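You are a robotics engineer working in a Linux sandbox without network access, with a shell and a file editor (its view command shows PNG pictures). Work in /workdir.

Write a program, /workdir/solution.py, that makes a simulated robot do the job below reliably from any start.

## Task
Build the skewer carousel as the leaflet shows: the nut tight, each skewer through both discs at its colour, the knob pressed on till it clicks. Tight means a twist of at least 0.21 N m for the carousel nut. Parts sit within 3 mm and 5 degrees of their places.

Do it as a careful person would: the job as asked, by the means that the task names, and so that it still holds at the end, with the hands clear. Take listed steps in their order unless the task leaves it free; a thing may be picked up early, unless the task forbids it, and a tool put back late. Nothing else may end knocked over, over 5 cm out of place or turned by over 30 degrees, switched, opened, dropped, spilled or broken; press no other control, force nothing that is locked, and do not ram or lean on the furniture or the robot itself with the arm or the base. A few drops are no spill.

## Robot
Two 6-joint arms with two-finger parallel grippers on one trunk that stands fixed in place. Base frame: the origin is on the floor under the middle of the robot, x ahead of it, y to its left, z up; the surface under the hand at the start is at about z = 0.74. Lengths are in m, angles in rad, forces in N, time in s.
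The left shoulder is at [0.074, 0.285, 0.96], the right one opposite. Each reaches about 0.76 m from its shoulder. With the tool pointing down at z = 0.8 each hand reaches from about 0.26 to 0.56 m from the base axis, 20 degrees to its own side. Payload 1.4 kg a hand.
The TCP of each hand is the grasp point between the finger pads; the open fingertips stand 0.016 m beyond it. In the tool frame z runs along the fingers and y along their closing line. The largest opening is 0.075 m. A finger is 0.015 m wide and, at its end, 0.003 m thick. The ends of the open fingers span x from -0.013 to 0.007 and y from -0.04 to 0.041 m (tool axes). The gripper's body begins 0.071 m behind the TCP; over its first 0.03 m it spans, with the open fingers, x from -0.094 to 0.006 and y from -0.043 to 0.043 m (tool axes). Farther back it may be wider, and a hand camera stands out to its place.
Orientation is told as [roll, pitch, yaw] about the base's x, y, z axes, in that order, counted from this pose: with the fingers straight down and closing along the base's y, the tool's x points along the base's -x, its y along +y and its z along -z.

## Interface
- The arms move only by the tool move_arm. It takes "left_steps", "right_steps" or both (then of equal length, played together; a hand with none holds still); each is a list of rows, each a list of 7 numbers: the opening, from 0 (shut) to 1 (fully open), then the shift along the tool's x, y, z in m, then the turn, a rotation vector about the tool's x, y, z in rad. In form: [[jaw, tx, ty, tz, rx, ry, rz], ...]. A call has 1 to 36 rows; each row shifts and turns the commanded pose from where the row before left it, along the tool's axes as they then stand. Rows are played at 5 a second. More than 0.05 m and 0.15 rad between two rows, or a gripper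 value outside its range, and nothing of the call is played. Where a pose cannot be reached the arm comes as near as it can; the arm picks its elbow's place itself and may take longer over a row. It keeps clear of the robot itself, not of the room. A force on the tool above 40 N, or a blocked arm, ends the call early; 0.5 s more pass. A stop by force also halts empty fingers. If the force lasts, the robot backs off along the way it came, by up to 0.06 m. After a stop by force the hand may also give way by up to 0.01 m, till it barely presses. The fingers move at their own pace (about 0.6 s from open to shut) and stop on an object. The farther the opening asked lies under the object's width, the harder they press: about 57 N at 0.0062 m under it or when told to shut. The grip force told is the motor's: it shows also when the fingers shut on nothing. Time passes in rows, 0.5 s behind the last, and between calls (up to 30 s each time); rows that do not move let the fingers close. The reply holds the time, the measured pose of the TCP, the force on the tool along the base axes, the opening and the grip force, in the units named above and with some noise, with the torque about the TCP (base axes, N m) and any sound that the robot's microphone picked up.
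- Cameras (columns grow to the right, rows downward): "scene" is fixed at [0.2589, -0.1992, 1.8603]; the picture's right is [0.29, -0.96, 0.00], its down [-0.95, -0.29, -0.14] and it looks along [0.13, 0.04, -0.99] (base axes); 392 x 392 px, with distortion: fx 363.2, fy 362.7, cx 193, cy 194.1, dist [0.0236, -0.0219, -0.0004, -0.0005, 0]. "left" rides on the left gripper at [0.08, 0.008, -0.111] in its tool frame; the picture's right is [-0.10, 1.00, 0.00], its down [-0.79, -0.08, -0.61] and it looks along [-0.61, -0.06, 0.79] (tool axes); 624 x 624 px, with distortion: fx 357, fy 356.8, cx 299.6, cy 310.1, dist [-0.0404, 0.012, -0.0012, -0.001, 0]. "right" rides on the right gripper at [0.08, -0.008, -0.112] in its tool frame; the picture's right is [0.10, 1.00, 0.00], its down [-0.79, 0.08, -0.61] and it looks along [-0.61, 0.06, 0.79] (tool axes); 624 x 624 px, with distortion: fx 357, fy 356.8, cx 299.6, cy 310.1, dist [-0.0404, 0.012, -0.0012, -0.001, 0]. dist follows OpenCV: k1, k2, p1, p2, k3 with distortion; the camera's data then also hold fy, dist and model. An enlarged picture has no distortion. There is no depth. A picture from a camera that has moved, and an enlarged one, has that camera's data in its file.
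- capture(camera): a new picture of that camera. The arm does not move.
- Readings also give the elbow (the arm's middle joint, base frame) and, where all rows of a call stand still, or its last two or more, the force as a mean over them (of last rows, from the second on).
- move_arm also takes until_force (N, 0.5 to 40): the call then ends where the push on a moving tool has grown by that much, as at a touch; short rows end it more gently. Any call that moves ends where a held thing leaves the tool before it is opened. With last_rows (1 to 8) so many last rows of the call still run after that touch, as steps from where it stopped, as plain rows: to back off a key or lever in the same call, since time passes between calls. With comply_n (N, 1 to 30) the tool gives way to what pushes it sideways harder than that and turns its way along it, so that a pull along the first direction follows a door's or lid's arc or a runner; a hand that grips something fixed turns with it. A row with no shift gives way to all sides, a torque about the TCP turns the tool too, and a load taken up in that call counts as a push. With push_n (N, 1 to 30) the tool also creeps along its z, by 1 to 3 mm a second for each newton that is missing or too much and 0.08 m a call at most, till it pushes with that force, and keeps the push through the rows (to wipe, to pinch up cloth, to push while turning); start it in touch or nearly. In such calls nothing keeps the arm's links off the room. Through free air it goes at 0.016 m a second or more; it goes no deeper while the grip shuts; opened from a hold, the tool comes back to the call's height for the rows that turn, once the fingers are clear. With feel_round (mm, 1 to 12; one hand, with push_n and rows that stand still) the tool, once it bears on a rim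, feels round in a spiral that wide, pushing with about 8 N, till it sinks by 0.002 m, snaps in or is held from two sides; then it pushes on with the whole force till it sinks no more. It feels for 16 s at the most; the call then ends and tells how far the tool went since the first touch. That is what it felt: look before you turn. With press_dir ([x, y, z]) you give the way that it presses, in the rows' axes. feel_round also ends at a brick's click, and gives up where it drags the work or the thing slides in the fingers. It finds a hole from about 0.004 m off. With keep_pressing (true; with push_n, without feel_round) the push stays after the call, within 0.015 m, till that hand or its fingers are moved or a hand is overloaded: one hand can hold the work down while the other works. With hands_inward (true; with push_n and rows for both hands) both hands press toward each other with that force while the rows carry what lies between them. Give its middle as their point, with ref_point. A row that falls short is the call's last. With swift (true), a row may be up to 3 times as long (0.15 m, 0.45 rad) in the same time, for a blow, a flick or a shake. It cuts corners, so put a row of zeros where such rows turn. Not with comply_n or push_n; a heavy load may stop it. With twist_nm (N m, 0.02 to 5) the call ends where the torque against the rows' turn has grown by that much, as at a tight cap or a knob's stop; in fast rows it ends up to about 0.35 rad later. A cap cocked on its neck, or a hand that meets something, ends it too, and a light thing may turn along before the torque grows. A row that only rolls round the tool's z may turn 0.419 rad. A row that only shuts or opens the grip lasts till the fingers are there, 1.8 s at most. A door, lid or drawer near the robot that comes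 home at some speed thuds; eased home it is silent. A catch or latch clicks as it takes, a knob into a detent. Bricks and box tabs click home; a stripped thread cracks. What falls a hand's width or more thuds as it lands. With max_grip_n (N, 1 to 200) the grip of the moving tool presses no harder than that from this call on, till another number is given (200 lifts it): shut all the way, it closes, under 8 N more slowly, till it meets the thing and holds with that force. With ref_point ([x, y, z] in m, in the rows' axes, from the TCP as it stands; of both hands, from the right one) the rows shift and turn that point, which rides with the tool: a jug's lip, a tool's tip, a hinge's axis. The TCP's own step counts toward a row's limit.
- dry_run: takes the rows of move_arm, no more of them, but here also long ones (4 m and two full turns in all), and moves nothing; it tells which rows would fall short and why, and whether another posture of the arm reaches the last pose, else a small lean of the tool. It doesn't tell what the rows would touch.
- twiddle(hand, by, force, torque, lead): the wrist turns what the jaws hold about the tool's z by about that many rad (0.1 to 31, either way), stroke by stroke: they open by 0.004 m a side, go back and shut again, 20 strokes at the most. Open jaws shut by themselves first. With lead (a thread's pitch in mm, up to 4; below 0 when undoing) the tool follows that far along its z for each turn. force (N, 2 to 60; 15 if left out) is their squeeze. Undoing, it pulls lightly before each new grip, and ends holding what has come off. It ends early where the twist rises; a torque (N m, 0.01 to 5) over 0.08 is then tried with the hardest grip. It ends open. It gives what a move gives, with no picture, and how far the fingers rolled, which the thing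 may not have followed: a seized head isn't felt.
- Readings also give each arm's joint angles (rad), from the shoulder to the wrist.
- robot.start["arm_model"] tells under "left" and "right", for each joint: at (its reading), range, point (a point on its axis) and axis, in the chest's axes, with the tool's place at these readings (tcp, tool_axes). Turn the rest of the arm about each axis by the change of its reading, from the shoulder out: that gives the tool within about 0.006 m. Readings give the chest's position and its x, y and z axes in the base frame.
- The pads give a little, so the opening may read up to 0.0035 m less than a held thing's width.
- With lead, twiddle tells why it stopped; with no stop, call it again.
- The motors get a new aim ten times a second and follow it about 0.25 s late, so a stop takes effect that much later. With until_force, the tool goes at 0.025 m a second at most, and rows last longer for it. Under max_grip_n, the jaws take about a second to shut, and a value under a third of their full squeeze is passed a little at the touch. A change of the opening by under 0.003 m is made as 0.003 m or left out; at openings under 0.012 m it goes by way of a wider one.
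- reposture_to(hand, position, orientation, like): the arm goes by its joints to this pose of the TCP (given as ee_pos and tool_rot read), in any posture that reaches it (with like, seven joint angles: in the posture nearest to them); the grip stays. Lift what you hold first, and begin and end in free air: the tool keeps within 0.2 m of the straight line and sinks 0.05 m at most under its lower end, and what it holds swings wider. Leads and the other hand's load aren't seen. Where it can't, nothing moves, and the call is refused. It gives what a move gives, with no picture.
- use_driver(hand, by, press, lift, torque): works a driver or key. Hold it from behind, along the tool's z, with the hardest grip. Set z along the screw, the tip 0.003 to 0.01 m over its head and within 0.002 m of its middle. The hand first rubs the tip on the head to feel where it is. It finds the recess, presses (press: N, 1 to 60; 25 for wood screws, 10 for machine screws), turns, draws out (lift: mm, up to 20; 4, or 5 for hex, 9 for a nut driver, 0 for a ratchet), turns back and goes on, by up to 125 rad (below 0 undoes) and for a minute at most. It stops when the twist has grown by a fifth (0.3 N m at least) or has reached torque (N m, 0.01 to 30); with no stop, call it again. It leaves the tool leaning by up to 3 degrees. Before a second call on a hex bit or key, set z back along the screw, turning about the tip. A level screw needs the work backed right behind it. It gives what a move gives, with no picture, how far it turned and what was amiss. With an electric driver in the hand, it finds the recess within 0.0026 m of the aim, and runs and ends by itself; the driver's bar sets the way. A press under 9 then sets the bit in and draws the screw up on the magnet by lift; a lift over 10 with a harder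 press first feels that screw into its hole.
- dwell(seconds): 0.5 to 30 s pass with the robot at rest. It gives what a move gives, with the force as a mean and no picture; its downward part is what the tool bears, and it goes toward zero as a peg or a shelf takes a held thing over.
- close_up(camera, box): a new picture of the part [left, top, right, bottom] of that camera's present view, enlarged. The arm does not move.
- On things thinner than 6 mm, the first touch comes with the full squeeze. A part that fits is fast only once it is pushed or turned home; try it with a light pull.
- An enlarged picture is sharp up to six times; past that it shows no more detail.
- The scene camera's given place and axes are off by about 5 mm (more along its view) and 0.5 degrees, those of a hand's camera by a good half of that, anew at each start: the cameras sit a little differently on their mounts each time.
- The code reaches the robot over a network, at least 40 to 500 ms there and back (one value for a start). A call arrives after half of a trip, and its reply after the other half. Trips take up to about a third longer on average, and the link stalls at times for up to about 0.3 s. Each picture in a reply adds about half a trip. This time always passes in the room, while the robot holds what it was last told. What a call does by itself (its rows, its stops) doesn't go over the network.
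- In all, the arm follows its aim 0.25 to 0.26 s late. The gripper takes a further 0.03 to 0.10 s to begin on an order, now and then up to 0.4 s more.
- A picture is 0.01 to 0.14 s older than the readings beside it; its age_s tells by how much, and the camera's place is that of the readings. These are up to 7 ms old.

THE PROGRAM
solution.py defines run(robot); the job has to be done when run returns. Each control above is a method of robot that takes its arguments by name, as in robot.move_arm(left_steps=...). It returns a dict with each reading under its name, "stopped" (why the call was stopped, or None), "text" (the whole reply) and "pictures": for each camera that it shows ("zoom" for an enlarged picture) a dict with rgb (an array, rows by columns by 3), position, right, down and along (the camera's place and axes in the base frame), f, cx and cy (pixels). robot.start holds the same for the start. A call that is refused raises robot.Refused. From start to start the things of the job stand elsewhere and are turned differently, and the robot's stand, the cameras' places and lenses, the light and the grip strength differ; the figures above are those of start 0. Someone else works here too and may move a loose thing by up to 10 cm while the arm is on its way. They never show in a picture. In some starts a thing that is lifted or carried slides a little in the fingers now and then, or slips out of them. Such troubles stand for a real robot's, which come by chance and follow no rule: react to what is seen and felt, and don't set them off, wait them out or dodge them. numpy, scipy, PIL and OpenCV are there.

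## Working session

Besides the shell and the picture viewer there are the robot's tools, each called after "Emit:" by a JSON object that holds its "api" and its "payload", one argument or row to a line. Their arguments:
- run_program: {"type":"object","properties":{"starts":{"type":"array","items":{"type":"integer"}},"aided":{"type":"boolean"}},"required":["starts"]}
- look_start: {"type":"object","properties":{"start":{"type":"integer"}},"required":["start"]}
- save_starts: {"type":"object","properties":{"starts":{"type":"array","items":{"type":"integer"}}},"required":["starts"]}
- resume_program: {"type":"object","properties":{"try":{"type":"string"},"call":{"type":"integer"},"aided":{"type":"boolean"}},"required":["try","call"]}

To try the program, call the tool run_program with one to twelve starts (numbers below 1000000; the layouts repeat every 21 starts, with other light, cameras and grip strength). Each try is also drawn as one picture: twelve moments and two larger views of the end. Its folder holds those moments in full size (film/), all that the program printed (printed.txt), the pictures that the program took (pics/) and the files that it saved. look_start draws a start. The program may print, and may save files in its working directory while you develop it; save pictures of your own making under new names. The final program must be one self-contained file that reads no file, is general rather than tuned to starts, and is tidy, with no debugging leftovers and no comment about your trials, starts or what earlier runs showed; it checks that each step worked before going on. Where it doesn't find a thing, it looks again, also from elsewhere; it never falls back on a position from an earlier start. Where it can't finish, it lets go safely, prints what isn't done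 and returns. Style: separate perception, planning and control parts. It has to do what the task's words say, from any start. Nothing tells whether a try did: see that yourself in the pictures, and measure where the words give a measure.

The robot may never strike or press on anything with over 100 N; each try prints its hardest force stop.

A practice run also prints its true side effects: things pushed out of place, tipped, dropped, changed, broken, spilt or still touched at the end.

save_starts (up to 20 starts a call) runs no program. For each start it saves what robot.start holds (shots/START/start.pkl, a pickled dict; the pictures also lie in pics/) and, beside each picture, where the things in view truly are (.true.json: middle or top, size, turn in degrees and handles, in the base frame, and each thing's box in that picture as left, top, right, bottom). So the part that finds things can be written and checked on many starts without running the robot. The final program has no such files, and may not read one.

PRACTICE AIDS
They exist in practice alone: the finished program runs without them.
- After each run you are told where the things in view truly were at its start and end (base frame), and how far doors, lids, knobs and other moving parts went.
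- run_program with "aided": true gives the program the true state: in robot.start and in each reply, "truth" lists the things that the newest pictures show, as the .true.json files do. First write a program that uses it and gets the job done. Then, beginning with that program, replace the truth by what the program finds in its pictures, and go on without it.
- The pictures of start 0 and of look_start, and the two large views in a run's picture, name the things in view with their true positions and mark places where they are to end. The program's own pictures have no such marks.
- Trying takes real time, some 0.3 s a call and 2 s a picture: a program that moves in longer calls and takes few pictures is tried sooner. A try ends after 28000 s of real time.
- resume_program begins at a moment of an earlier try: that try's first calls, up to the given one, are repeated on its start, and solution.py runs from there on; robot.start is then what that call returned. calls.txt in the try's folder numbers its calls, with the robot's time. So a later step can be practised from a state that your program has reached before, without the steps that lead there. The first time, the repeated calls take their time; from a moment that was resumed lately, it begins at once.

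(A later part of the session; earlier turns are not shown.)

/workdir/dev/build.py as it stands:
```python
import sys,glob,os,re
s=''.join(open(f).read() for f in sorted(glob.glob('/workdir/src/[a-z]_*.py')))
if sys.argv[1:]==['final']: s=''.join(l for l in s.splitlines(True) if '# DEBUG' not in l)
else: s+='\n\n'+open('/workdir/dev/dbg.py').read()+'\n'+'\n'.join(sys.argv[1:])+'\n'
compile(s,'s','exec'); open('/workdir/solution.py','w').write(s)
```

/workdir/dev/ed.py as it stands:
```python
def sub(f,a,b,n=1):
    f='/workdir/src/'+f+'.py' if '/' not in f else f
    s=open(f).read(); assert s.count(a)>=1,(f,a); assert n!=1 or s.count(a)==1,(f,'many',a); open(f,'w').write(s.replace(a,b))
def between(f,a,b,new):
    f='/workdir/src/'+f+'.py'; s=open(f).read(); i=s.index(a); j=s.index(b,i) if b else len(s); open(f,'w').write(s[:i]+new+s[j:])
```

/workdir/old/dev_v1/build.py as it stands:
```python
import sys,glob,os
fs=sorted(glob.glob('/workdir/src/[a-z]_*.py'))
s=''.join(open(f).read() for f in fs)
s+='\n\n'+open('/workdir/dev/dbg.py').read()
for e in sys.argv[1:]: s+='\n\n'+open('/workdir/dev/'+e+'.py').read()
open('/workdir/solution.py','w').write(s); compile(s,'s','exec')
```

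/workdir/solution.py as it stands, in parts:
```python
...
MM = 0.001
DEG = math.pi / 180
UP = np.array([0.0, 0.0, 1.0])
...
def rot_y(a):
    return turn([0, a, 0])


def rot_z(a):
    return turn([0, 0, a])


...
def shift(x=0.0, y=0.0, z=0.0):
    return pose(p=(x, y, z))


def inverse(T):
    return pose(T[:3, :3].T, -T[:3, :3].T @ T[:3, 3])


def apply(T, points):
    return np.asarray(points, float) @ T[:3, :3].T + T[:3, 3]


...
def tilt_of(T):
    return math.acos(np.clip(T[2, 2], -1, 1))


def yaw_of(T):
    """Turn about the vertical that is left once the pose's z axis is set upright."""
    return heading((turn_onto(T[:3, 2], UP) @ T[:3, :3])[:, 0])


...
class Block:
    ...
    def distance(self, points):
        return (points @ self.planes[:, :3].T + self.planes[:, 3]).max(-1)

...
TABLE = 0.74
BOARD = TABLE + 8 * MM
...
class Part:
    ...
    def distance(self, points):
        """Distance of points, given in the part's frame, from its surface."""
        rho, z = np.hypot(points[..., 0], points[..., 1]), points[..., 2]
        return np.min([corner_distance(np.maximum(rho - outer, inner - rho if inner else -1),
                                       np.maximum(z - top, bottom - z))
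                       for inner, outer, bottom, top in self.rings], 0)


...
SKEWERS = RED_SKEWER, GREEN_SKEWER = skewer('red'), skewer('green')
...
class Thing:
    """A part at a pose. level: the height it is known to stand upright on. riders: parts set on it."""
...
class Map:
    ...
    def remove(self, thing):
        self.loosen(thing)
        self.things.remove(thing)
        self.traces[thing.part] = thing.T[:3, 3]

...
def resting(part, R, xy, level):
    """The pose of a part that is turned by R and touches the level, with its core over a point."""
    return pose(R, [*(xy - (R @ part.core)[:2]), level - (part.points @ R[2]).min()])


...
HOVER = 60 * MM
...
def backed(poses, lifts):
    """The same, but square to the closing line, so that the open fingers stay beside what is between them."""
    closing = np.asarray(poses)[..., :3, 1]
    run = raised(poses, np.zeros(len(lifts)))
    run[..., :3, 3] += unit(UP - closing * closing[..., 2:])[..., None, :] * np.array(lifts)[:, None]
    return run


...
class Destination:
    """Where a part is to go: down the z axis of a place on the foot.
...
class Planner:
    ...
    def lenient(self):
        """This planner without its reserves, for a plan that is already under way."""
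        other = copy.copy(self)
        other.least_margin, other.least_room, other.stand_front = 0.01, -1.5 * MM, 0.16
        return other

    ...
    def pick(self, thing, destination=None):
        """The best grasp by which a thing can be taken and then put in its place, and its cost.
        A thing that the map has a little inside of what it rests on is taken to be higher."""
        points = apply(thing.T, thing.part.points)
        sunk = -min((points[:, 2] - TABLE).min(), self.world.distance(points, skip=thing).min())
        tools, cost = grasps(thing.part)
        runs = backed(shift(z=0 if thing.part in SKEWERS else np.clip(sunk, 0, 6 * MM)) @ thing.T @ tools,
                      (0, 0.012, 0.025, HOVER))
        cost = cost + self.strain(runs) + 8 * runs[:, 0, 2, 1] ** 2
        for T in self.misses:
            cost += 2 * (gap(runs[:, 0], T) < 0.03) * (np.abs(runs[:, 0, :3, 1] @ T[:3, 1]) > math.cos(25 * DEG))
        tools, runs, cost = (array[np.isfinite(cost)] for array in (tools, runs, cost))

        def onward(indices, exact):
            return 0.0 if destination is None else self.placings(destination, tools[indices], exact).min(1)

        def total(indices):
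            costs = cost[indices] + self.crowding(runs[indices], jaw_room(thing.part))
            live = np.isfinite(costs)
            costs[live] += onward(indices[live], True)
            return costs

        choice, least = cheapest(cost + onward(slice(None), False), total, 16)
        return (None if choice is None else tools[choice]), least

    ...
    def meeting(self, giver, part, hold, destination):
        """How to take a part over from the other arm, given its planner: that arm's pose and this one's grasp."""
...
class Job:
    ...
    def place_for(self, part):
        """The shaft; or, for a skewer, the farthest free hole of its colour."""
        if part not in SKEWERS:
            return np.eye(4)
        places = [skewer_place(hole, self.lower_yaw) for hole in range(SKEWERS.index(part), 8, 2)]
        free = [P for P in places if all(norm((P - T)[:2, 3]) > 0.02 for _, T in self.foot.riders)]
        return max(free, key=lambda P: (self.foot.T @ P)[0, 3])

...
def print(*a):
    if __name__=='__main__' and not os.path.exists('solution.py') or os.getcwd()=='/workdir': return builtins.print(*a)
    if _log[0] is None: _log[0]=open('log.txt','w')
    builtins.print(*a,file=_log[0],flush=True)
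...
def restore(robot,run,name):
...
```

```bash
cd /workdir; cat src/k_handling.py
```

```text
# ======================================================================================
# Control: taking parts, passing them on and putting them in
# ======================================================================================

class Handling:
    """Moves parts with both hands, looking and feeling at each step.

    origin: where the held part came from. lost: a thing that was not seen where the map has it.
    """

    def __init__(self, world, eyes, hands):
        self.world, self.eyes, self.hands = world, eyes, hands
        self.origin = self.lost = None

    @property
    def holder(self):
        return next((hand for hand in self.hands if hand.load is not None), None)

    @property
    def clicked(self):
        """Whether a click was heard since the last part was brought over its place."""
        return any(sound in hand.heard for hand in self.hands for sound in ('snap', 'click'))

    def sight(self, hand, thing, slack=6 * MM, detail=()):
        """The thing's pose as this hand sees it now."""
        if not self.eyes.look(hand, thing, slack, detail):
            self.lost = thing
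            raise Trouble(f'the {thing.part.name} is not where it was')
        return self.world.as_seen(thing)

    def grip(self, hand, thing, grasp, in_air=False):
        """Closes a hand on a thing, and returns how the thing then sits in it."""
        def short_of(T, distance):
            return T @ grasp @ shift(z=-distance) if in_air else backed(T @ grasp, [distance])[0]

        hand.opening = jaw_room(thing.part)
        hand.travel(short_of(thing.T, HOVER), alone=not in_air)
        hand.glide(short_of(self.sight(hand, thing, 15 * MM), 25 * MM))
        seen = self.sight(hand, thing)
        hand.settle(short_of(seen, 20 * MM), within=MM)
        blocked = hand.sink(seen @ grasp, 11) > 3 * MM
        if not blocked:
            hand.settle(seen @ grasp, within=MM, tries=2)
            hold = inverse(hand.pose) @ seen
            hand.set_jaws(0)
            trace(hand, 'shut', seen @ grasp)  # DEBUG
        self.world.remove(thing)
        if blocked or not hand.grips(thing.part):
            raise Trouble(f'the fingers missed the {thing.part.name}')
        middle = apply(hold, apply(grasp, PAD)[2] * UP)
        return pose(turn_onto(hold[:3, 2], hold[:3, 2] * [1, 0, 1]), middle * [1, 0, 1]) @ pose(p=-middle) @ hold

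    def lift(self, hand, least=0.0):
        """Raises the held part straight up until it is clear of what it stands in or on."""
        heights = np.arange(0, 0.21, 0.005)
        near = self.world.distance((hand.pose @ hand.hold)[:3, 3] + heights[:, None] * UP) < 12 * MM
        hand.glide(shift(z=max(least, heights[near].max(initial=0) + 5 * MM)) @ hand.pose, step=0.008)

    def pick_up(self, things, destination):
        """Takes one of the things, if possible with a hand and grasp that can also put it in."""
        for goal, strict in ((destination, True), (destination, False), (None, True), (None, False)):
            options = []
            for thing, hand in itertools.product(things, self.hands):
                if not options or min(option[1] for option in options) > 1.5:
                    planner = hand.planner if strict else hand.planner.lenient()
                    options.append((*planner.pick(thing, goal), hand, thing))
            grasp, cost, hand, thing = min(options, key=lambda option: option[1])
            if grasp is not None:
                break
        else:
            self.world.remove(things[0])
            raise Trouble(f'no hand can take the {destination.part.name}')
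        print('pick', thing.part.name, hand.side, 'direct' if goal else 'HANDOVER', '' if strict else 'LENIENT', 'cost %.1f lean %.0f' % (cost, math.atan2(-grasp[2, 0], -grasp[2, 2]) / DEG), 'at', thing.T[:3, 3] / MM, 'tilt %.0f' % (tilt_of(thing.T) / DEG))  # DEBUG
        try:
            hand.hold = self.grip(hand, thing, grasp)
        except Trouble:
            hand.planner.misses += [thing.T @ grasp] * (self.lost is None)
            raise
        hand.load, self.origin = thing.part, hand.pose @ hand.hold
        self.lift(hand, 0.03)
        self.eyes.look_at_load(hand)
        return hand

    def aim(self, hand, destination):
        """Chooses how to turn the held part for its place; tells whether the hand can put it there."""
        for planner in (hand.planner, hand.planner.lenient()):
            costs = planner.placings(destination, inverse(hand.hold)[None])[0]
            if np.isfinite(costs.min()):
                hand.hold = hand.hold @ inverse(hand.load.turns[costs.argmin()])
                return True
        return False

    def hand_over(self, giver, destination):
        """Passes the held part to the other hand, in a grasp that suits its place."""
        taker, part = giver.partner, giver.load
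        offer, grasp = taker.planner.meeting(giver.planner, part, giver.hold, destination)
        if offer is None:
            self.put_down(giver)
            raise Trouble(f'the {part.name} needs another grasp')
        giver.travel(offer)
        self.eyes.look_at_load(giver)
        thing = Thing(part, giver.pose @ giver.hold)
        self.world.things.append(thing)
        giver.load = None
        try:
            hold = self.grip(taker, thing, grasp, in_air=True)
        finally:
            giver.load = part
            if thing in self.world.things:
                self.world.remove(thing)
        giver.let_go(jaw_room(part))
        taker.load, taker.hold = part, hold
        giver.glide(giver.pose @ shift(z=-HOVER))
        giver.rest()
        self.eyes.look_at_load(taker)
        return taker

    def put_down(self, hand):
        """Sets the held part back where it came from, or on a free spot."""
        part = hand.load
        self.eyes.look_at_load(hand)
        tool = hand.planner.lenient().setting_down(part, hand.hold, self.origin)
        if tool is None:
            raise Trouble(f'there is no place for the {part.name}')
        hand.travel(shift(z=HOVER) @ tool)
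        for offset in 2 * MM * Gate.OFFSETS[1:]:
            hand.settle(shift(*offset, HOVER - 10 * MM) @ tool, hand.hold[:3, 3])
            if hand.sink(shift(*offset) @ tool, 6) < 15 * MM:
                break
        else:
            raise Trouble(f'the {part.name} does not come down')
        self.world.things.append(Thing(part, hand.pose @ hand.hold))
        hand.let_go(jaw_room(part))
        hand.glide(backed(hand.pose, [HOVER])[0])

    def line_up(self, hand, destination):
        """Looks how the place and the held part stand to each other."""
        destination.seen = self.sight(hand, destination.foot, 12 * MM, destination.detail) @ destination.place
        if not self.eyes.look_at_load(hand):
            raise Trouble(f'the {hand.load.name} is not seen in the fingers')
        if np.isinf(hand.planner.lenient().placings(destination, inverse(hand.hold)[None])[0, 0]):
            raise Trouble(f'the {hand.load.name} has slid in the fingers')

    def poise(self, hand, destination, height):
        """Brings the held part just above a height."""
        above = destination.tool(hand.hold, height + 5 * MM)
        if hand.pose[2, 3] > above[2, 3] + 4 * MM and hand.sink(above, 10, 5 * MM) > 6 * MM:
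            raise Trouble(f'something is in the way of the {hand.load.name}')
        hand.settle(above, hand.hold[:3, 3])
        trace(hand, 'gate', above)  # DEBUG

    def gets_past(self, hand, destination, height, force):
        """Tells whether a push takes the held part well below a height."""
        depth = min(14 * MM, height - hand.load.seat)
        short = hand.sink(destination.tool(hand.hold, height - depth), force, 2 * MM)
        if short >= depth / 2: print('BLOCKED at %.1f' % (destination.height(hand.pose @ hand.hold) / MM))  # DEBUG
        return short < depth / 2

    def pass_gate(self, hand, destination, gate):
        """Lowers the held part through a narrow point; where it is stopped, tries beside."""
        for k, offset in enumerate(gate.OFFSETS):
            if gate is destination.gates[0] and (k or not hand.load.square):
                self.poise(hand, destination, gate.height)
                self.line_up(hand, destination)
            hold, hand.hold = hand.hold, hand.hold @ gate.correction(hand.hold, offset)
            self.poise(hand, destination, gate.height)
            if self.gets_past(hand, destination, gate.height, 6):
                return
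            hand.glide(destination.tool(hand.hold, gate.height + 5 * MM))
            hand.hold = hold
            self.world.loosen(destination.foot, None, 2 * MM, DEG)
        raise Trouble(f'the {hand.load.name} does not go in')

    def centre(self, hand, destination):
        """Finds the stud's middle by touching it with the four walls of the held part's hole."""
        height = BAR_TOP + 13 * MM
        for axis in np.eye(3)[:2]:
            hand.settle(destination.tool(hand.hold, height), hand.hold[:3, 3], 1.2 * MM)
            shorts = []
            for way in (axis, -axis):
                aside = destination.seen[:3, :3] @ way * 8 * MM
                shorts.append(hand.sink(pose(p=aside) @ destination.tool(hand.hold, height), 3, 2 * MM))
                hand.relax()
            destination.seen = destination.seen @ pose(p=axis * (shorts[1] - shorts[0]) / 2)
            print('centre %.1f width %.1f' % ((shorts[1] - shorts[0]) / 2 / MM, 16 - sum(shorts) / MM))  # DEBUG

    def wriggle(self, hand, destination):
        """Turns the held part to and fro under a light push until it sinks, and keeps it turned so."""
        height = destination.height(hand.pose @ hand.hold)
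        poses = [destination.tool(hand.hold, height - 4 * MM, k * 1.5 * DEG) for k in range(-4, 5)]
        commands = hand.commands(hand.linkage.joints(np.array(poses)))
        k, way = 4, 1 if hand.reading('ft_torque')[2] > 0 else -1
        for _ in range(18):
            if not 0 <= k + way < len(commands) or way * hand.reading('ft_torque')[2] < -0.25:
                way = -way
            k += way
            stopped = hand.send([commands[k]])
            if stopped:
                raise Trouble(stopped)
            trace(hand, 'wriggle %d' % k, poses[4])  # DEBUG
            if destination.height(hand.pose @ hand.hold) < height - 2.5 * MM:
                break
        destination.seen = destination.seen @ pose(rot_z(difference(destination.seen, hand.pose @ hand.hold)[5]))

    def pass_bar_top(self, hand, destination):
        """Lowers the held part from the stud onto the square bar; where it is stopped, tries it turned.
        A wide part hides the stud and would be cocked by a push off its middle, so it is centred first."""
        wide = hand.load.flat
        for k, turn_by in enumerate(np.array([0, 0, 9, -18, 27, -36]) * DEG):
            destination.seen = destination.seen @ pose(rot_z(turn_by))
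            if wide and k in (1, 2, 4):
                self.centre(hand, destination)
            seen = destination.seen
            self.poise(hand, destination, BAR_TOP)
            if self.gets_past(hand, destination, BAR_TOP, 8):
                return
            if k or not wide:
                self.wriggle(hand, destination)
                if self.gets_past(hand, destination, BAR_TOP, 8):
                    return
            self.eyes.look_at_load(hand)
            hand.glide(destination.tool(hand.hold, BAR_TOP + 8 * MM))
            destination.seen = seen
        raise Trouble(f'the {hand.load.name} does not go on the bar')

    def lower(self, hand, destination):
        """Takes a part that is past the narrow points as far down as the hand can."""
        part, height = hand.load, hand.planner.release_height(destination, hand.hold)
        force, step = (10, 5 * MM) if part.square else (8, 3 * MM)
        for k in range(6):
            if k and part.square:
                if k % 2 == 0:
                    self.eyes.look_at_load(hand)
                self.wriggle(hand, destination)
            short = hand.sink(destination.tool(hand.hold, height), force, step)
            print('release at %.1f planned %.1f seat %.1f' % (destination.height(hand.pose @ hand.hold) / MM, height / MM, part.seat / MM))  # DEBUG
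            if height + short < max(height, destination.home) + 5 * MM:
                return
        raise Trouble(f'the {part.name} sticks on its way down')

    def put_in(self, hand, destination):
        """Brings the held part over its place and down, and leaves it there."""
        hand.travel(destination.foot.T @ destination.place @ shift(z=destination.hover) @ inverse(hand.hold))
        hand.heard = hand.partner.heard = ''
        self.line_up(hand, destination)
        try:
            for gate in destination.gates:
                self.pass_gate(hand, destination, gate)
            if hand.load.square:
                self.pass_bar_top(hand, destination)
            self.lower(hand, destination)
        finally:
            self.world.loosen(destination.foot, None, 2 * MM, 1.5 * DEG)
        self.leave(hand, jaw_room(hand.load))

    def press(self, foot, height):
        """Pushes down on the shaft's top with the shut fingertips, harder and harder, until it clicks."""
        tool, _, hand = min(((*hand.planner.pressing(foot.T @ shift(z=height)), hand) for hand in self.hands),
                            key=lambda option: option[1])
        if tool is None:
            raise Trouble('no hand can press there')
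        print('press', hand.side, 'lean %.0f' % (math.atan2(-tool[2, 0], -tool[2, 2]) / DEG))  # DEBUG
        hand.opening = 0.0
        hand.travel(foot.T @ shift(z=height + 30 * MM) @ tool)
        touch = self.sight(hand, foot, 8 * MM) @ shift(z=height) @ tool
        hand.settle(shift(z=5 * MM) @ touch, FINGERTIPS)
        hand.sink(touch, 6, 2 * MM)
        before = hand.reading('ft_force')[2]
        for _ in range(20):
            depth = touch[2, 3] - hand.pose[2, 3]
            if self.clicked or depth > 10 * MM or hand.reading('ft_force')[2] - before > 30:
                break
            if hand.slide(shift(z=-depth - 2.5 * MM) @ touch, step=1.3 * MM):
                break
            trace(hand, 'press', touch)  # DEBUG
        hand.relax()
        hand.glide(shift(z=30 * MM) @ touch)
        hand.set_jaws(0.03)
        self.world.loosen(foot, None, 2 * MM, DEG)

    def leave(self, hand, opening):
        """Opens the fingers and draws them back."""
        hand.let_go(opening)
        hand.glide(hand.pose @ RETREAT)

    def haul(self, foot, goal):
        """Slides the foot over the table by its shaft."""
        opening = 0.05 if foot.riders else 0.04
        grasp, _, hand = min(((*hand.planner.hauling(foot, goal, opening), hand) for hand in self.hands),
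                             key=lambda option: option[1])
        if grasp is None:
            return
        print('haul', hand.side, foot.T[:2, 3] / MM, goal[:2, 3] / MM)  # DEBUG
        hand.opening = opening
        hand.travel(foot.T @ grasp @ RETREAT)
        seen = self.sight(hand, foot, 12 * MM)
        hand.settle(seen @ grasp @ shift(z=-0.035), within=2 * MM)
        hand.glide(seen @ grasp)
        hand.settle(seen @ grasp, within=1.5 * MM, tries=2)
        hand.set_jaws(0)
        start = hand.pose
        try:
            if hand.reading('finger_gap') < 6 * MM:
                raise Trouble('the fingers missed the shaft')
            for way in np.linspace(0, (goal - seen)[:2, 3], 2 + int(gap(goal, seen) / 0.012))[1:]:
                hand.glide(shift(*way) @ start, step=0.006)
                trace(hand, 'haul', shift(*way) @ start)  # DEBUG
                if norm(hand.reading('ft_force')) > 28 or gap(hand.pose, shift(*way) @ start) > 0.035:
                    break
            hand.relax()
            hand.relax()
        finally:
            moved = hand.pose @ inverse(start)
            spot = apply(moved @ seen, grasp[2, 3] * UP)
            self.world.loosen(foot, upright([*spot[:2], TABLE], yaw_of(moved @ seen)), 5 * MM, 1.5 * DEG)
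        self.leave(hand, opening)
        self.sight(hand, foot, 12 * MM, FOOT.detail)

    def come_free(self):
        """Takes both hands off whatever they touch; a part that is still held stays in the fingers."""
        for hand in sorted(self.hands, key=lambda hand: hand.load is not None):
            hand.relax()
            if hand.load is not None and hand.grips(hand.load):
                self.lift(hand)
                continue
            if hand.load is not None:
                self.world.traces[hand.load] = hand.pose[:3, 3]
            if hand.load is not None or hand.opening == 0:
                hand.let_go(min(hand.reading('finger_gap') + 14 * MM, FULL_OPENING))
            if gap(hand.pose, hand.planner.rest()) > 0.03:
                ways = np.array([hand.pose @ RETREAT, backed(hand.pose, [0.04])[0], hand.pose])
                q = hand.linkage.joints(ways)
                ways, q = ways[hand.linkage.margin(q) > -0.02], q[hand.linkage.margin(q) > -0.02]
                room = hand.planner.beside(hand.partner.solids()).room(q, hand.opening)
                hand.slide(ways[np.minimum(room, 0.01).argmax()])

    def recover(self):
        """Comes free after a trouble. A lost thing leaves the map only once the load is carried clear of it."""
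        try:
            self.come_free()
            if self.lost is not None and self.holder is not None:
                self.holder.rest()
        finally:
            if self.lost in self.world.things:
                self.world.remove(self.lost)
            self.lost = None


class Screwing:
    """Runs the nut down its thread, stroke by stroke, and tightens it."""

    SEATED, TIGHT = 0.15, 0.3
    MOST_TURNS = 9

    def __init__(self, hand, axis, grasp, span, height):
        self.hand, self.axis, self.grasp, self.span, self.height = hand, axis, grasp, span, height
        self.idle = []

    def tool(self, angle, drop=0.0):
        return self.axis @ upright((self.height - drop) * UP, -angle) @ self.grasp

    def angle(self):
        """How far the hand has turned from the beginning of its stroke."""
        return self.span / 2 + wrap(yaw_of(self.tool(0) @ inverse(self.hand.pose)) - self.span / 2)

    def twist(self):
        """The torque about the shaft, less what the readings show while the nut runs free."""
        hand = self.hand
        lever = hand.pose[:3, 3] - self.axis[:3, 3]
        torque = hand.reading('ft_torque')[2] + np.cross(lever, hand.reading('ft_force'))[2]
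        return torque - (np.median(self.idle) if self.idle else 0.0)

    def turn(self, by, pace, **options):
        """Turns the held nut on; tells whether the twist ended that."""
        start = self.angle()
        angles = np.linspace(start, min(start + by, self.span), 2 + int(by / pace))[1:]
        poses = np.array([self.tool(a, (a - start) * PITCH / math.tau) for a in angles])
        stopped = self.hand.follow(self.hand.linkage.joints(poses), **options)
        if stopped and 'torque' not in stopped:
            raise Trouble(stopped)
        self.height = max(NUT.seat, self.height - (self.angle() - start) * PITCH / math.tau)
        trace(self.hand, 'turn %.0f h %.1f twist %.2f' % (self.angle() / DEG, self.height / MM, self.twist()), self.tool(self.angle()))  # DEBUG
        return bool(stopped)

    def take_hold(self):
        hand = self.hand
        hand.settle(self.tool(0, 0.5 * MM), within=1.2 * MM, tries=2)
        hand.set_jaws(0)
        if not hand.grips(NUT):
            raise Trouble('the fingers missed the nut')

    def swing_back(self):
        hand = self.hand
        hand.let_go(jaw_room(NUT))
        angles = np.linspace(self.angle(), 0, 2 + int(abs(self.angle()) / 0.13))[1:]
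        stopped = hand.follow(hand.linkage.joints(np.array([self.tool(a) for a in angles])))
        if stopped:
            raise Trouble(stopped)

    def run(self):
        """Returns the twist that the nut got; the hand still holds it then."""
        seated = False
        for _ in range(int(self.MOST_TURNS * math.tau / self.span)):
            self.take_hold()
            if not seated:
                pace = 0.13 if self.height > NUT.seat + 1.5 * MM else 0.07
                seated = self.turn(self.span, pace, twist_nm=self.SEATED)
                if not seated:
                    self.idle.append(self.twist() + (np.median(self.idle) if self.idle else 0.0))
            elif self.turn(min(self.span, 45 * DEG), 0.02, twist_nm=self.TIGHT):
                for _ in range(4):
                    if self.twist() < self.TIGHT:
                        self.turn(3 * DEG, 0.03)
                if self.twist() > self.TIGHT - 0.04:
                    return self.twist()
            else:
                seated = self.twist() > self.SEATED
            self.swing_back()
        raise Trouble('the nut does not get tight')
```

```bash
cd /workdir; cat dev/dbg.py; cat dev/t_b3.py; cat dev/x_drop.py; cat dev/tr.sh; for s in 42 48 54; do echo == $s; grep -n -A14 "DROP" runs/053_start$s/log.txt | tail -40 | cut -c1-200; done
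```

```text
import sys,pickle,os,time,traceback,builtins; sys.path.insert(0,'/workdir/dev')
from viz import *
np.set_printoptions(precision=1,suppress=True,linewidth=200)
_n=[0]; _seen={}; _t0=time.time(); _log=[None]; STOP_AT=None; MAX_FAILS=12; _fails=[0]
def print(*a):
    if __name__=='__main__' and not os.path.exists('solution.py') or os.getcwd()=='/workdir': return builtins.print(*a)
    if _log[0] is None: _log[0]=open('log.txt','w')
    builtins.print(*a,file=_log[0],flush=True)
def truths(L,name): return [t for t in L if name.split()[-1] in t['name'] and name.split()[0] in t['name']]
def debug(eyes,pictures,shape,fit,label,change=None):
    picture=pictures[0]; _n[0]+=1; W=eyes.camera(picture)@fit.T; mid=apply(W,[0,0,shape.height/2]); s=''
    T=truths(picture.truth,label.split(' ',1)[1])
    if T:
        t=min(T,key=lambda t:norm(mid-t['centre'])); s='err %s yaw %.1f true tilt %d'%((mid-t['centre'])*1000,wrap(yaw_of(W)/DEG-t['yaw'],90),t['tilt'])
    else: s='at %s'%(mid*1000)
    if change is not None: s+=' change %s %s'%(change[:3]*1000,change[3:]/DEG)
    print('  [%d c%d %s] %s %.2f tilt %.1f %s'%(_n[0],getattr(eyes.robot,'n',0),picture.side[0],label,fit.score,tilt_of(W)/DEG,s))
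    ims=[]
    for picture in pictures:
        im=bright(picture.rgb); scr=[(b,inverse(eyes.world.calibrations[picture.side].lens)) for b in hand_blocks(picture.opening)]
        draw(im,Outline(picture,shape,fit.T,scr,pitch=11).pixels); ims.append(im)
    im=ims[0]
    if len(ims)>1: im[:260,-260:]=cv2.resize(ims[1],(260,260),interpolation=cv2.INTER_AREA)
    cv2.putText(im,'%d %s %.2f'%(_n[0],label,fit.score),(5,615),0,.9,(0,255,255),2)
    os.makedirs('dbg',exist_ok=True); cv2.imwrite('dbg/%03d.jpg'%_n[0],im)
    if not label.startswith(('first','found')): pickle.dump((label,shape.__dict__|{'covers':[]},fit.T,[{k:v for k,v in slim(p,eyes).items() if k not in('clear',)}|{'rgb':cv2.imencode('.jpg',p.rgb,[1,96])[1]} for p in pictures]),open('dbg/%03d.pkl'%_n[0],'wb'))
def trace(hand,label,goal):
    p=apply(hand.pose,PAD)-apply(goal,PAD); r=hand.reply
    print('    c%d %s %s off %s rot %.1f F %s Mz %.2f gap %.1f%s'%(hand.robot.n,hand.side[0],label,p*1000,norm(difference(goal,hand.pose)[3:])/DEG,np.array(hand.reading('ft_force')),hand.reading('ft_torque')[2],hand.reading('finger_gap')*1000,' STOP' if r['stopped'] else ''))
def progress(job,name):
    print('DONE',job.done,name,'call',job.robot.n,'t=%.0f real %.0f'%(max(h.reply['clock'] for h in job.hands),time.time()-_t0))
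    if job.done==1: pickle.dump(([slim(p,job.eyes) for p in job.scout.glances],list(_seen.values())),open('glances.pkl','wb'))
    job.scout.glances=[]; job.scout.views=None
    checkpoint(job.robot,job.done,job)
    if job.done==STOP_AT: raise Stop
class Stop(Exception): pass
def failed(job):
    print('   at call',job.robot.n,' < '.join(f.name for f in traceback.extract_tb(sys.exc_info()[2])[::-1])); _fails[0]+=1
    if _fails[0]>=MAX_FAILS: raise Stop
def slim(p,eyes):
    d={k:v for k,v in p.__dict__.items() if k not in('_tones','partner','load')}; d['guess']=eyes.camera(p); d['lens']=eyes.world.calibrations[p.side].lens; return d
def keep(kind,name,hint,pictures,eyes):
    if name in('knob','nut'): os.makedirs('keep',exist_ok=True); pickle.dump((name,hint,[slim(p,eyes) for p in pictures]),open('keep/%s_%03d.pkl'%(kind,_n[0]),'wb'))
class Counted:
    def __init__(s,robot,n=0): s._r=robot; s.n=n; s.start=robot.start; s.Refused=robot.Refused
    def __getattr__(s,name):
        f=getattr(s._r,name)
        def call(**kw):
            s.n+=1; r=f(**kw)
            for t in r.get('truth',[]): _seen[t['name'] if 'skewer' not in t['name'] or 'disc' in t['name'] else (t['name'],round(t['centre'][0],2))]=t
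            if r.get('heard'): print('   HEARD',r['heard'],'at call',s.n,'t=%.0f'%r['clock'])
            L=[l for l in r.get('text','').split('\n') if l and not l.startswith(('left_','right_','left joints','right joints','chest','clock','truth','heard','stops so far')) and 'as was asked' not in l and 'torque grew' not in l]
            if L and name not in('close_up','capture'): print('   TEXT call',s.n,' | '.join(L)[:300])
            return r
        return call
def _named(): return {v.name:v for v in globals().values() if isinstance(v,Part)}
def checkpoint(robot,name,state):
    class P(pickle.Pickler):
        def persistent_id(s,o):
            if isinstance(o,Counted): return ('robot',)
            if isinstance(o,Part): return ('part',o.name)
            if isinstance(o,Overview): return ('none',)
            if isinstance(o,Shape):
                for p in _named().values():
                    if p.shape is o: return ('shape',p.name)
                    if p.shown is o: return ('shown',p.name)
            if isinstance(o,type) and globals().get(o.__name__) is o: return ('class',o.__name__)
        def reducer_override(s,o):
            if isinstance(o,Picture): o._tones={}
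            return NotImplemented
    for h in state.hands: h.reply={k:v for k,v in h.reply.items() if k!='pictures'}
    P(open('cp_%s.pkl'%name,'wb')).dump((robot.n,state))
def restore(robot,run,name):
    robot=Counted(robot) if robot else None
    class U(pickle.Unpickler):
        def persistent_load(s,p): return robot if p[0]=='robot' else None if p[0]=='none' else _named()[p[1]] if p[0]=='part' else getattr(_named()[p[1]],p[0]) if p[0] in('shape','shown') else globals()[p[1]]
    n,state=U(open(rundir(run)+'/cp_%s.pkl'%name,'rb')).load()
    if robot: robot.n=n
    state.foot.set_riders(state.foot.riders)
    state.handling.__dict__.setdefault('lost',None)
    for h in state.hands: h.planner.__dict__.setdefault('misses',[]); h.planner.__dict__.setdefault('stand_front',0.173)
    return state
RESUME=None
def run(robot):
    job=restore(robot,*RESUME) if RESUME else Job(Counted(robot))
    try: job.run()
    except Stop: print('STOPPED')
    except Exception: print(traceback.format_exc())
    builtins.print('steps done',job.done,'fails',_fails[0],'calls',job.robot.n,'real %.0f cpu %.0f MB %.0f'%(time.time()-_t0,time.process_time(),__import__('resource').getrusage(0).ru_maxrss/1000))
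import sys,re; sys.path.insert(0,'/workdir')
from solution import *
job=restore(None,'043_start34',6); th=job.scout.need(COLLAR)[0]; d=Destination(COLLAR,job.foot)
for h in job.hands:
    g,c=h.planner.pick(th,d); print(h.side,c,g is not None and ((th.T@g)[:3,2], heading(-(th.T@g)[:3,0]*[1,1,0])/DEG))
job=restore(None,'043_start23',1)
for part in (PAN,COLLAR,SILVER_DISC):
  th=job.scout.need(part)[0]; d=Destination(part,job.foot)
  for h in job.hands:
    g,c=h.planner.pick(th,None)
    if g is None: continue
    t=time.time(); T=h.planner.setting_down(part,inverse(g),th.T@shift(z=0.5)); print(part.name,h.side,len(free_spots(job.world,part)),T is not None and (T@inverse(g))[:3,3]/MM,time.time()-t)
_lift=Handling.lift; _plan={}; _job=[None]; N_DROPS=(2,2)
def lift(self,hand,least=0.0):
    job=_job[0]
    if least==0 or job.done not in _plan: return _lift(self,hand,least)
    h,aside=_plan.pop(job.done); print('FORCED DROP',hand.load.name,'h %.0f'%(h/MM),aside/MM)
    hand.glide(shift(z=h)@hand.pose,step=0.008)
    if hand.load not in SKEWERS or h>0.05: hand.glide(shift(*aside)@hand.pose)
    hand.opening=jaw_room(hand.load)-8*MM; hand.slide(shift(z=0.01)@hand.pose,step=0.003); hand.set_jaws(0); hand.command=hand.read_joints; hand.sure=False
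    raise Trouble('FORCED: the held thing left the tool')
Handling.lift=lift
_run=Job.run
def run_(self):
    _job[0]=self; rng=np.random.default_rng(int(abs(sum(self.hands[0].calibration.linkage.base)*1e6+self.robot.start['right_ee_pos'][1]*1e4))+SEED)
    for k in list(rng.choice([1,2,3,4,5,6,7,18],N_DROPS[0],replace=False))+list(rng.choice(range(10,18),N_DROPS[1],replace=False)):
        _plan[int(k)]=(rng.uniform(0.035,0.08) if 10<=k<18 else rng.uniform(0.025,0.06),rng.uniform(-0.015,0.015,2))
    _run(self)
Job.run=run_
SEED=0
for d in /workdir/runs/$1*; do echo "== $(basename $d) $(tail -1 $d/printed.txt) blocks $(grep -c BLOCKED $d/log.txt)"; grep -A1 "Trouble\|HEARD\|TEXT\|Traceback\|HANDOVER" $d/log.txt | grep "Trouble\|at call\|HEARD\|TEXT\|Traceback\|HANDOVER" | cut -c1-${2:-170} | uniq; done
== 42
334-  [100 c381 l] first brass collar 0.85 tilt 0.5 err [-0.4 -4.3 -2.2] yaw 0.1 true tilt 0
335-    c382 l travel off [ 0.7 -0.2  1.7] rot 0.3 F [ 3.2 -0.6  0.3] Mz -0.06 gap 14.0
336-   pairs brass collar 0 0.85 0.82 | brass collar 35 0.61 0.25 | brass collar 25 0.62 0.25 | nut 15 0.48 0.42 | nut 80 0.46 0.14
337-   believe low -2 hue 0.98 apart 1.4 0.2
338-  [101 c383 l] found brass collar 0.78 tilt 0.4 err [-0.4 -4.3 -2. ] yaw -1.3 true tilt 0
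339-  [102 c383 l] found brass collar 0.72 tilt 0.7 err [-0.6 -3.  -1.8] yaw 1.1 true tilt 0
340-pick brass collar left direct  cost 1.2 lean 35 at [264.3 284.5 738.5] tilt 1
341-    c384 l travel off [-0.5  0.8  1.2] rot 0.5 F [ 1.2 -0.5  0.3] Mz 0.05 gap 50.0
--
369:FORCED DROP nut h 43 [-13.  -11.8]
370-Trouble at "put the nut on": FORCED: the held thing left the tool
371-   at call 426 lift < pick_up < install < attempt
372-    c433 r travel off [0.9 0.9 0.8] rot 0.7 F [-3.1 -1.2 -1.3] Mz 0.03 gap 14.0
373-    c435 r travel off [-1.4 -0.5 -1.7] rot 0.7 F [4.7 0.8 0.5] Mz -0.06 gap 14.0
374-    c437 r travel off [0.1 0.  0.4] rot 0.6 F [1.2 0.5 0.8] Mz -0.08 gap 14.0
375-    c439 r travel off [0.3 0.6 1. ] rot 0.5 F [-5.6 -0.7 -0.9] Mz 0.06 gap 14.0
376-  [112 c440 r] first nut 0.66 tilt 1.9 err [-11.3 -10.    1.7] yaw -31.1 true tilt 0
377-    c441 r travel off [0.1 0.8 0. ] rot 0.6 F [-0.7  0.4  0.1] Mz -0.05 gap 14.0
378-   pairs nut 1 0.66 0.65 | nut 39 0.46 0.32 | nut 37 0.45 0.41
379-   believe low 9 hue 0.97 apart 2.2 2.2
380-  [113 c442 r] found nut 0.66 tilt 1.9 err [-11.4 -10.    1.7] yaw -31.1 true tilt 0
381-  [114 c442 r] found nut 0.65 tilt 2.4 err [-10.3 -11.3   2.3] yaw -31.4 true tilt 0
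382-pick nut right direct  cost 0.1 lean 25 at [ 519.3 -286.7  748.9] tilt 2
383-    c443 r travel off [-2.4  0.9 -1.5] rot 0.8 F [4.2 0.6 0.3] Mz 0.02 gap 43.9
--
619:FORCED DROP green skewer h 72 [ 3.1 13. ]
620-Trouble at "put green skewer 3 in": FORCED: the held thing left the tool
621-   at call 852 lift < pick_up < install < attempt
622-pick green skewer right direct  cost 0.0 lean 30 at [ 575.5 -438.7  744.3] tilt 2
623-    c859 r travel off [-0.9  0.3  1.4] rot 0.2 F [-6.2  1.3 -1. ] Mz -0.04 gap 29.2
624-  [188 c860 r] look green skewer 0.73 tilt 1.8 err [-13.9 -14.5  -4.4] yaw -3.2 true tilt 1 change [ 0.3 -0.7 -0.7] [-0.1 -0.2 -0.1]
625-  [189 c862 r] look green skewer 0.79 tilt 1.9 err [-14.  -14.4  -3.4] yaw -3.2 true tilt 1 change [ 0.4 -0.6  0.5] [-0.3 -0.4 -0. ]
626-    c867 r sink off [-0.8  0.2  2.4] rot 0.2 F [-1.4 -0.7  0. ] Mz -0.01 gap 29.2
627-    c868 r sink off [-1.5  0.4 -3.4] rot 0.3 F [-2.2  0.8 -1.7] Mz -0.06 gap 29.2
628-    c871 r shut off [ 1.  -0.4  2. ] rot 0.2 F [-4.1  1.  -1.2] Mz -0.05 gap 13.7
629-   tip 0.62 at 0.0
630-  [190 c874 r] load green skewer 0.87 tilt 1.9 err [-13.9 -13.7  -3.4] yaw -3.2 true tilt 1 change [-0.5 -0.1 -0.1] [0.2 0.5 0. ]
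631-    c875 r travel off [ 0.4 -0.9 -0.6] rot 0.5 F [1.3 1.5 1.5] Mz -0.01 gap 13.7
632-  [191 c877 r] look foot 0.81 tilt 0.2 err [-4.4 -5.2 -0.2] yaw -1.8 true tilt 0 change [-0.8  0.3 -0.1] [-0.1  0.1  0.2]
633-   tip 0.66 at 0.5
== 48
262-  [85 c278 l] first long spacer 0.70 tilt 1.0 err [-16.4  13.6  -3.6] yaw -2.9 true tilt 0
263-    c279 l travel off [-0.   0.6  1.1] rot 0.2 F [-7.1 -1.7 -0.9] Mz -0.07 gap 14.0
264-   pairs long spacer 1 0.70 0.64 | long spacer 6 0.44 0.14
265-   believe low 5 hue 1.00 apart 0.8 0.1
266-  [86 c280 l] found long spacer 0.75 tilt 1.0 err [-16.4  13.7  -3.5] yaw 0.8 true tilt 0
267-  [87 c280 l] found long spacer 0.69 tilt 1.1 err [-16.2  13.6  -2.7] yaw 1.0 true tilt 0
268-pick long spacer left direct  cost 0.2 lean 40 at [602.3 545.  744.9] tilt 1
269-    c281 l travel off [-1.4 -1.1 -2.9] rot 0.6 F [ 6.6  2.3 -1.2] Mz -0.01 gap 42.1
--
317:FORCED DROP brass collar h 47 [ 7.3 -2.4]
318-Trouble at "put the brass collar on": FORCED: the held thing left the tool
319-   at call 354 lift < pick_up < install < attempt
320-    c361 l travel off [-0.5  0.4 -1.3] rot 0.3 F [-0.6 -0.8 -0.4] Mz 0.03 gap 14.0
321-    c363 l travel off [-0.4 -0.8 -1.1] rot 0.5 F [2.6 2.2 1.1] Mz -0.03 gap 14.0
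322-    c365 l travel off [ 1.2 -0.1  0. ] rot 0.5 F [-0.5  1.8  0. ] Mz -0.01 gap 14.0
323-    c367 l travel off [-1.6 -0.9  0.2] rot 0.7 F [-2.1 -2.9  0. ] Mz 0.08 gap 14.0
324-  [104 c368 l] first brass collar 0.73 tilt 1.5 err [-17.7   8.4  -0.4] yaw 3.1 true tilt 0
325-    c369 l travel off [0.3 0.5 0.6] rot 0.6 F [ 0.  -0.6  0. ] Mz -0.02 gap 14.0
326-   pairs brass collar 1 0.73 0.70 | brass collar 35 0.56 0.24 | brass collar 35 0.54 0.19
327-   believe low 7 hue 0.90 apart 1.0 0.2
328-  [105 c370 l] found brass collar 0.69 tilt 1.4 err [-17.8   8.4  -0.3] yaw 1.7 true tilt 0
329-  [106 c370 l] found brass collar 0.69 tilt 1.3 err [-18.6   7.9  -0.1] yaw 1.0 true tilt 0
330-pick brass collar left direct  cost 0.5 lean 40 at [360.7 541.3 747.8] tilt 1
331-    c371 l travel off [-1.6 -0.9 -1.8] rot 0.7 F [ 1.2  0.9 -0.2] Mz 0.01 gap 49.9
--
416:FORCED DROP red skewer h 67 [3.5 3. ]
417-Trouble at "put red skewer 1 in": FORCED: the held thing left the tool
418-   at call 569 lift < pick_up < install < attempt
419-pick red skewer left direct  cost 1.0 lean 40 at [ 337.4 -254.6  745.9] tilt 1
420-    c576 l travel off [1.4 0.  1.7] rot 0.5 F [-3.6  7.9 -2.7] Mz 0.01 gap 28.9
421-  [131 c577 l] look red skewer 0.76 tilt 1.6 err [ 1.5  1.7 -1.4] yaw -2.0 true tilt 1 change [ 0.1 -2.1  0.7] [-0.2  0.9  0.2]
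422-  [132 c579 l] look red skewer 0.79 tilt 2.0 err [ 2.4  1.7 -1.5] yaw -1.8 true tilt 1 change [ 1.6 -2.1  1. ] [-0.5  0.2  0.4]
423-    c581 l sink off [ 0.1  0.3 -1.3] rot 0.3 F [0.8 0.7 1. ] Mz 0.00 gap 28.9
424-    c584 l shut off [ 0.1 -0.8 -1.1] rot 0.2 F [ 1.1 -1.9  0.5] Mz 0.02 gap 13.7
425-   tip 0.85 at 0.0
426-  [133 c587 l] load red skewer 0.84 tilt 1.7 err [ 1.8  2.9 -1.3] yaw -2.0 true tilt 2 change [-0.7 -1.5  2. ] [0.5 0.5 0.1]
427-    c588 l travel off [-0.3 -0.4 -1.1] rot 0.4 F [ 2.9 -0.9  1.2] Mz 0.05 gap 13.7
428-  [134 c590 l] look foot 0.76 tilt 0.3 err [-4.6  5.6 -2.3] yaw -0.1 true tilt 0 change [-0.1  0.  -2.2] [-0.2  0.2 -0. ]
429-   tip 0.61 at 0.0
430-  [135 c592 l] load red skewer 0.75 tilt 1.0 err [-4.   6.2 -1.8] yaw -2.7 true tilt 0 change [ 0.3 -0.1 -0.3] [ 0.4 -0.   0. ]
== 54
244-  [83 c231 l] first silver disc 0.80 tilt 0.4 err [-3.1  0.4 -2.6] yaw 0.0 true tilt 0
245-    c232 l travel off [-0.3  0.2 -0.2] rot 0.5 F [ 3.4 -0.8 -0.1] Mz -0.01 gap 14.1
246-   pairs silver disc 0 0.80 0.79
247-   believe low 5 hue 1.00 apart 1.3 0.2
248-  [84 c233 l] found silver disc 0.84 tilt 0.4 err [-3.1  0.4 -2.6] yaw -0.5 true tilt 0
249-  [85 c233 l] found silver disc 0.84 tilt 0.3 err [-2.4 -0.  -1.7] yaw -0.5 true tilt 0
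250-    c234 l travel off [-0.2  0.   2.1] rot 0.6 F [ 1.  -0.4  2. ] Mz 0.01 gap 14.1
251-  [86 c235 l] look silver disc 0.75 tilt 0.5 err [-2.9 -0.1 -2.7] yaw -0.5 true tilt 0 change [-0.2 -0.3 -0.5] [0.  0.1 0. ]
--
308:FORCED DROP black disc h 43 [-6.6 11.3]
309-Trouble at "put the black disc on": FORCED: the held thing left the tool
310-   at call 325 lift < pick_up < install < attempt
311-    c332 l travel off [ 0.6 -0.   0.7] rot 0.5 F [-1.4  0.9 -1.3] Mz 0.03 gap 14.1
312-    c334 l travel off [-1.3  0.1 -0. ] rot 0.4 F [-2.3  1.1 -1.2] Mz -0.08 gap 14.1
313-    c336 l travel off [ 0.5 -0.8  0.5] rot 0.6 F [-1.7  1.7 -0.9] Mz -0.07 gap 14.1
314-    c338 l travel off [ 0. -0. -0.] rot 0.5 F [ 0.8 -0.1  1.4] Mz 0.03 gap 14.1
315-  [103 c339 l] first black disc 0.90 tilt 0.2 err [-2.7  1.8 -0.4] yaw -0.0 true tilt 0
316-    c340 l travel off [-0.  -0.7 -0.4] rot 0.4 F [-1.4  2.  -0.6] Mz -0.04 gap 14.1
317-   pairs black disc 0 0.90 0.86
318-   believe low 7 hue 1.00 apart 0.3 0.1
319-  [104 c341 l] found black disc 0.90 tilt 0.2 err [-2.7  1.8 -0.3] yaw -0.6 true tilt 0
320-  [105 c341 l] found black disc 0.89 tilt 0.1 err [-2.6  1.6 -0.2] yaw -0.6 true tilt 0
321-    c342 l travel off [-1.3  0.2 -0. ] rot 0.5 F [ 2.  -0.6  0.6] Mz 0.09 gap 14.1
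322-  [106 c343 l] look black disc 0.89 tilt 0.1 err [-2.7  1.3 -0.2] yaw -0.6 true tilt 0 change [-0.1 -0.5  0.1] [-0.1 -0.   0. ]
--
469:FORCED DROP red skewer h 78 [-7.  11.8]
470-Trouble at "put red skewer 2 in": FORCED: the held thing left the tool
471-   at call 644 lift < pick_up < install < attempt
472-pick red skewer right direct  cost 0.0 lean 30 at [ 271.9 -414.6  746.2] tilt 2
473-    c651 r travel off [-0.8  0.8 -1.5] rot 0.4 F [ 3.3 -2.1  1.6] Mz 0.02 gap 29.1
474-  [147 c652 r] look red skewer 0.71 tilt 1.8 err [-8.9 -4.1 -2.1] yaw -0.2 true tilt 1 change [ 1.6 -0.4 -0.3] [0.3 0.  0. ]
475-  [148 c654 r] look red skewer 0.77 tilt 1.8 err [-9.3 -3.8 -1.4] yaw -0.2 true tilt 1 change [0.2 0.3 0.4] [0.4 0.4 0. ]
476-    c656 r sink off [ 0.1 -0.3 -1.1] rot 0.2 F [-0.6  1.   0.6] Mz 0.01 gap 29.1
477-    c659 r shut off [ 0.9 -1.6  0.8] rot 0.3 F [0.3 0.1 0.8] Mz 0.00 gap 13.4
478-   tip 0.68 at -0.5
479-  [149 c662 r] load red skewer 0.78 tilt 1.6 err [-10.   -3.   -0.2] yaw -0.2 true tilt 1 change [-1.9  2.2  1.8] [1.1 1.  0. ]
480-    c664 r travel off [-0.7 -0.3 -1.6] rot 0.4 F [-3.3 -1.2 -2.5] Mz -0.01 gap 13.4
481-  [150 c666 r] look foot 0.77 tilt 0.1 err [-4.8 -1.  -0.8] yaw -2.0 true tilt 0 change [ 0.7 -0.9 -0.8] [-0.   0.   0.1]
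482-   tip 0.70 at 0.0
483-  [151 c668 r] load red skewer 0.65 tilt 0.3 err [-3.8 -0.2 -0.3] yaw 29.9 true tilt 1 change [ 0.  -0.3  0.1] [ 0.  -0.1  0. ]
```

```bash
cd /workdir; cp -r src src_bak_053; cd dev; python3 - <<'E'
from ed import *
sub('h_plan',"""        runs = backed(shift(z=0 if thing.part in SKEWERS else np.clip(sunk, 0, 6 * MM)) @ thing.T @ tools,
                      (0, 0.012, 0.025, HOVER))""","""        racked = thing.part in SKEWERS and tilt_of(thing.T) < 0.2
        runs = backed(shift(z=0 if racked else np.clip(sunk, 0, 8 * MM)) @ thing.T @ tools, (0, 0.012, 0.025, HOVER))""")
E
cd ..; python3 dev/build.py; cat > dev/t_ly.py <<'E'
import sys,re; sys.path.insert(0,'/workdir')
from solution import *
run,cp=sys.argv[1],int(sys.argv[2])
job=restore(None,run,cp); W=job.world
rack=W.fixtures[-1]; print('rack',rack[1][:3,3]/MM,yaw_of(rack[1])/DEG,rack[0].corners.max(0)/MM,'foot',job.foot.T[:3,3]/MM)
rng=np.random.default_rng(1); part=GREEN_SKEWER
d=Destination(part,job.foot,job.place_for(part)); n=0
while n<int(sys.argv[3]):
    xy=rack[1][:2,3]+rng.uniform(-0.15,0.15,2); a=rng.uniform(0,math.tau)
    R=rot_z(a)@rot_y(87*DEG)
    T=resting(part,R,xy,BOARD)
    if W.distance(apply(T,part.points)+2*MM*UP).min()<0: continue
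    if W.distance(apply(T,part.points)-8*MM*UP).min()>0: T=resting(part,R,xy,TABLE)
    n+=1; th=Thing(part,shift(z=-rng.uniform(0,6)*MM)@T); W.things.append(th); t=time.time()
    out=None
    for goal,strict in ((d,True),(d,False),(None,True),(None,False)):
        o=[(*(h.planner if strict else h.planner.lenient()).pick(th,goal),h) for h in job.hands]
        g,c,h=min(o,key=lambda o:o[1])
        if g is not None: break
    s='none'
    if g is not None:
        s='%s %s %s cost %.1f lean %.0f'%(h.side,'direct' if goal else 'INDIRECT','' if strict else 'len',c,math.atan2(-g[2,0],-g[2,2])/DEG)
        W.things.remove(th)
        if not goal:
            offer,g2=h.partner.planner.meeting(h.planner,part,inverse(g),d); s+=' meeting '+('none' if offer is None else 'lean %.0f'%(math.atan2(-g2[2,0],-g2[2,2])/DEG))
    else: W.things.remove(th)
    head=apply(T,part.core); others=W.distance(head+8*MM*UP)
    print(head/MM,'dir %.0f'%(a/DEG),'free %.0f'%(min(rack[0].distance(apply(inverse(rack[1]),head)),W.distance(head,fixtures=False))/MM),s,'%.0fs'%(time.time()-t),flush=True)
E
(python3 dev/t_ly.py 053_start48 13 14 > /tmp/a.txt 2>&1 & python3 dev/t_ly.py 053_start42 17 14 > /tmp/b.txt 2>&1; wait); cat /tmp/a.txt /tmp/b.txt
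```

```text
rack [ 465.5 -248.6  748. ] 3.057922473071878 [158.9  22.   42. ] foot [366.1  95.4 740. ]
Traceback (most recent call last):
  File "/workdir/dev/t_ly.py", line 28, in <module>
    print(head/MM,'dir %.0f'%(a/DEG),'free %.0f'%(min(rack[0].distance(apply(inverse(rack[1]),head)),W.distance(head,fixtures=False))/MM),s,'%.0fs'%(time.time()-t),flush=True)
    ~~~~~^^^^^^^^^^^^^^^^^^^^^^^^^^^^^^^^^^^^^^^^^^^^^^^^^^^^^^^^^^^^^^^^^^^^^^^^^^^^^^^^^^^^^^^^^^^^^^^^^^^^^^^^^^^^^^^^^^^^^^^^^^^^^^^^^^^^^^^^^^^^^^^^^^^^^^^^^^^^^^^^^^^^^^
TypeError: print() got an unexpected keyword argument 'flush'
rack [ 449.2 -442.4  748. ] -178.36349044885736 [159.6  22.   42. ] foot [367.7 -37.8 740. ]
Traceback (most recent call last):
  File "/workdir/dev/t_ly.py", line 28, in <module>
    print(head/MM,'dir %.0f'%(a/DEG),'free %.0f'%(min(rack[0].distance(apply(inverse(rack[1]),head)),W.distance(head,fixtures=False))/MM),s,'%.0fs'%(time.time()-t),flush=True)
    ~~~~~^^^^^^^^^^^^^^^^^^^^^^^^^^^^^^^^^^^^^^^^^^^^^^^^^^^^^^^^^^^^^^^^^^^^^^^^^^^^^^^^^^^^^^^^^^^^^^^^^^^^^^^^^^^^^^^^^^^^^^^^^^^^^^^^^^^^^^^^^^^^^^^^^^^^^^^^^^^^^^^^^^^^^^
TypeError: print() got an unexpected keyword argument 'flush'
```

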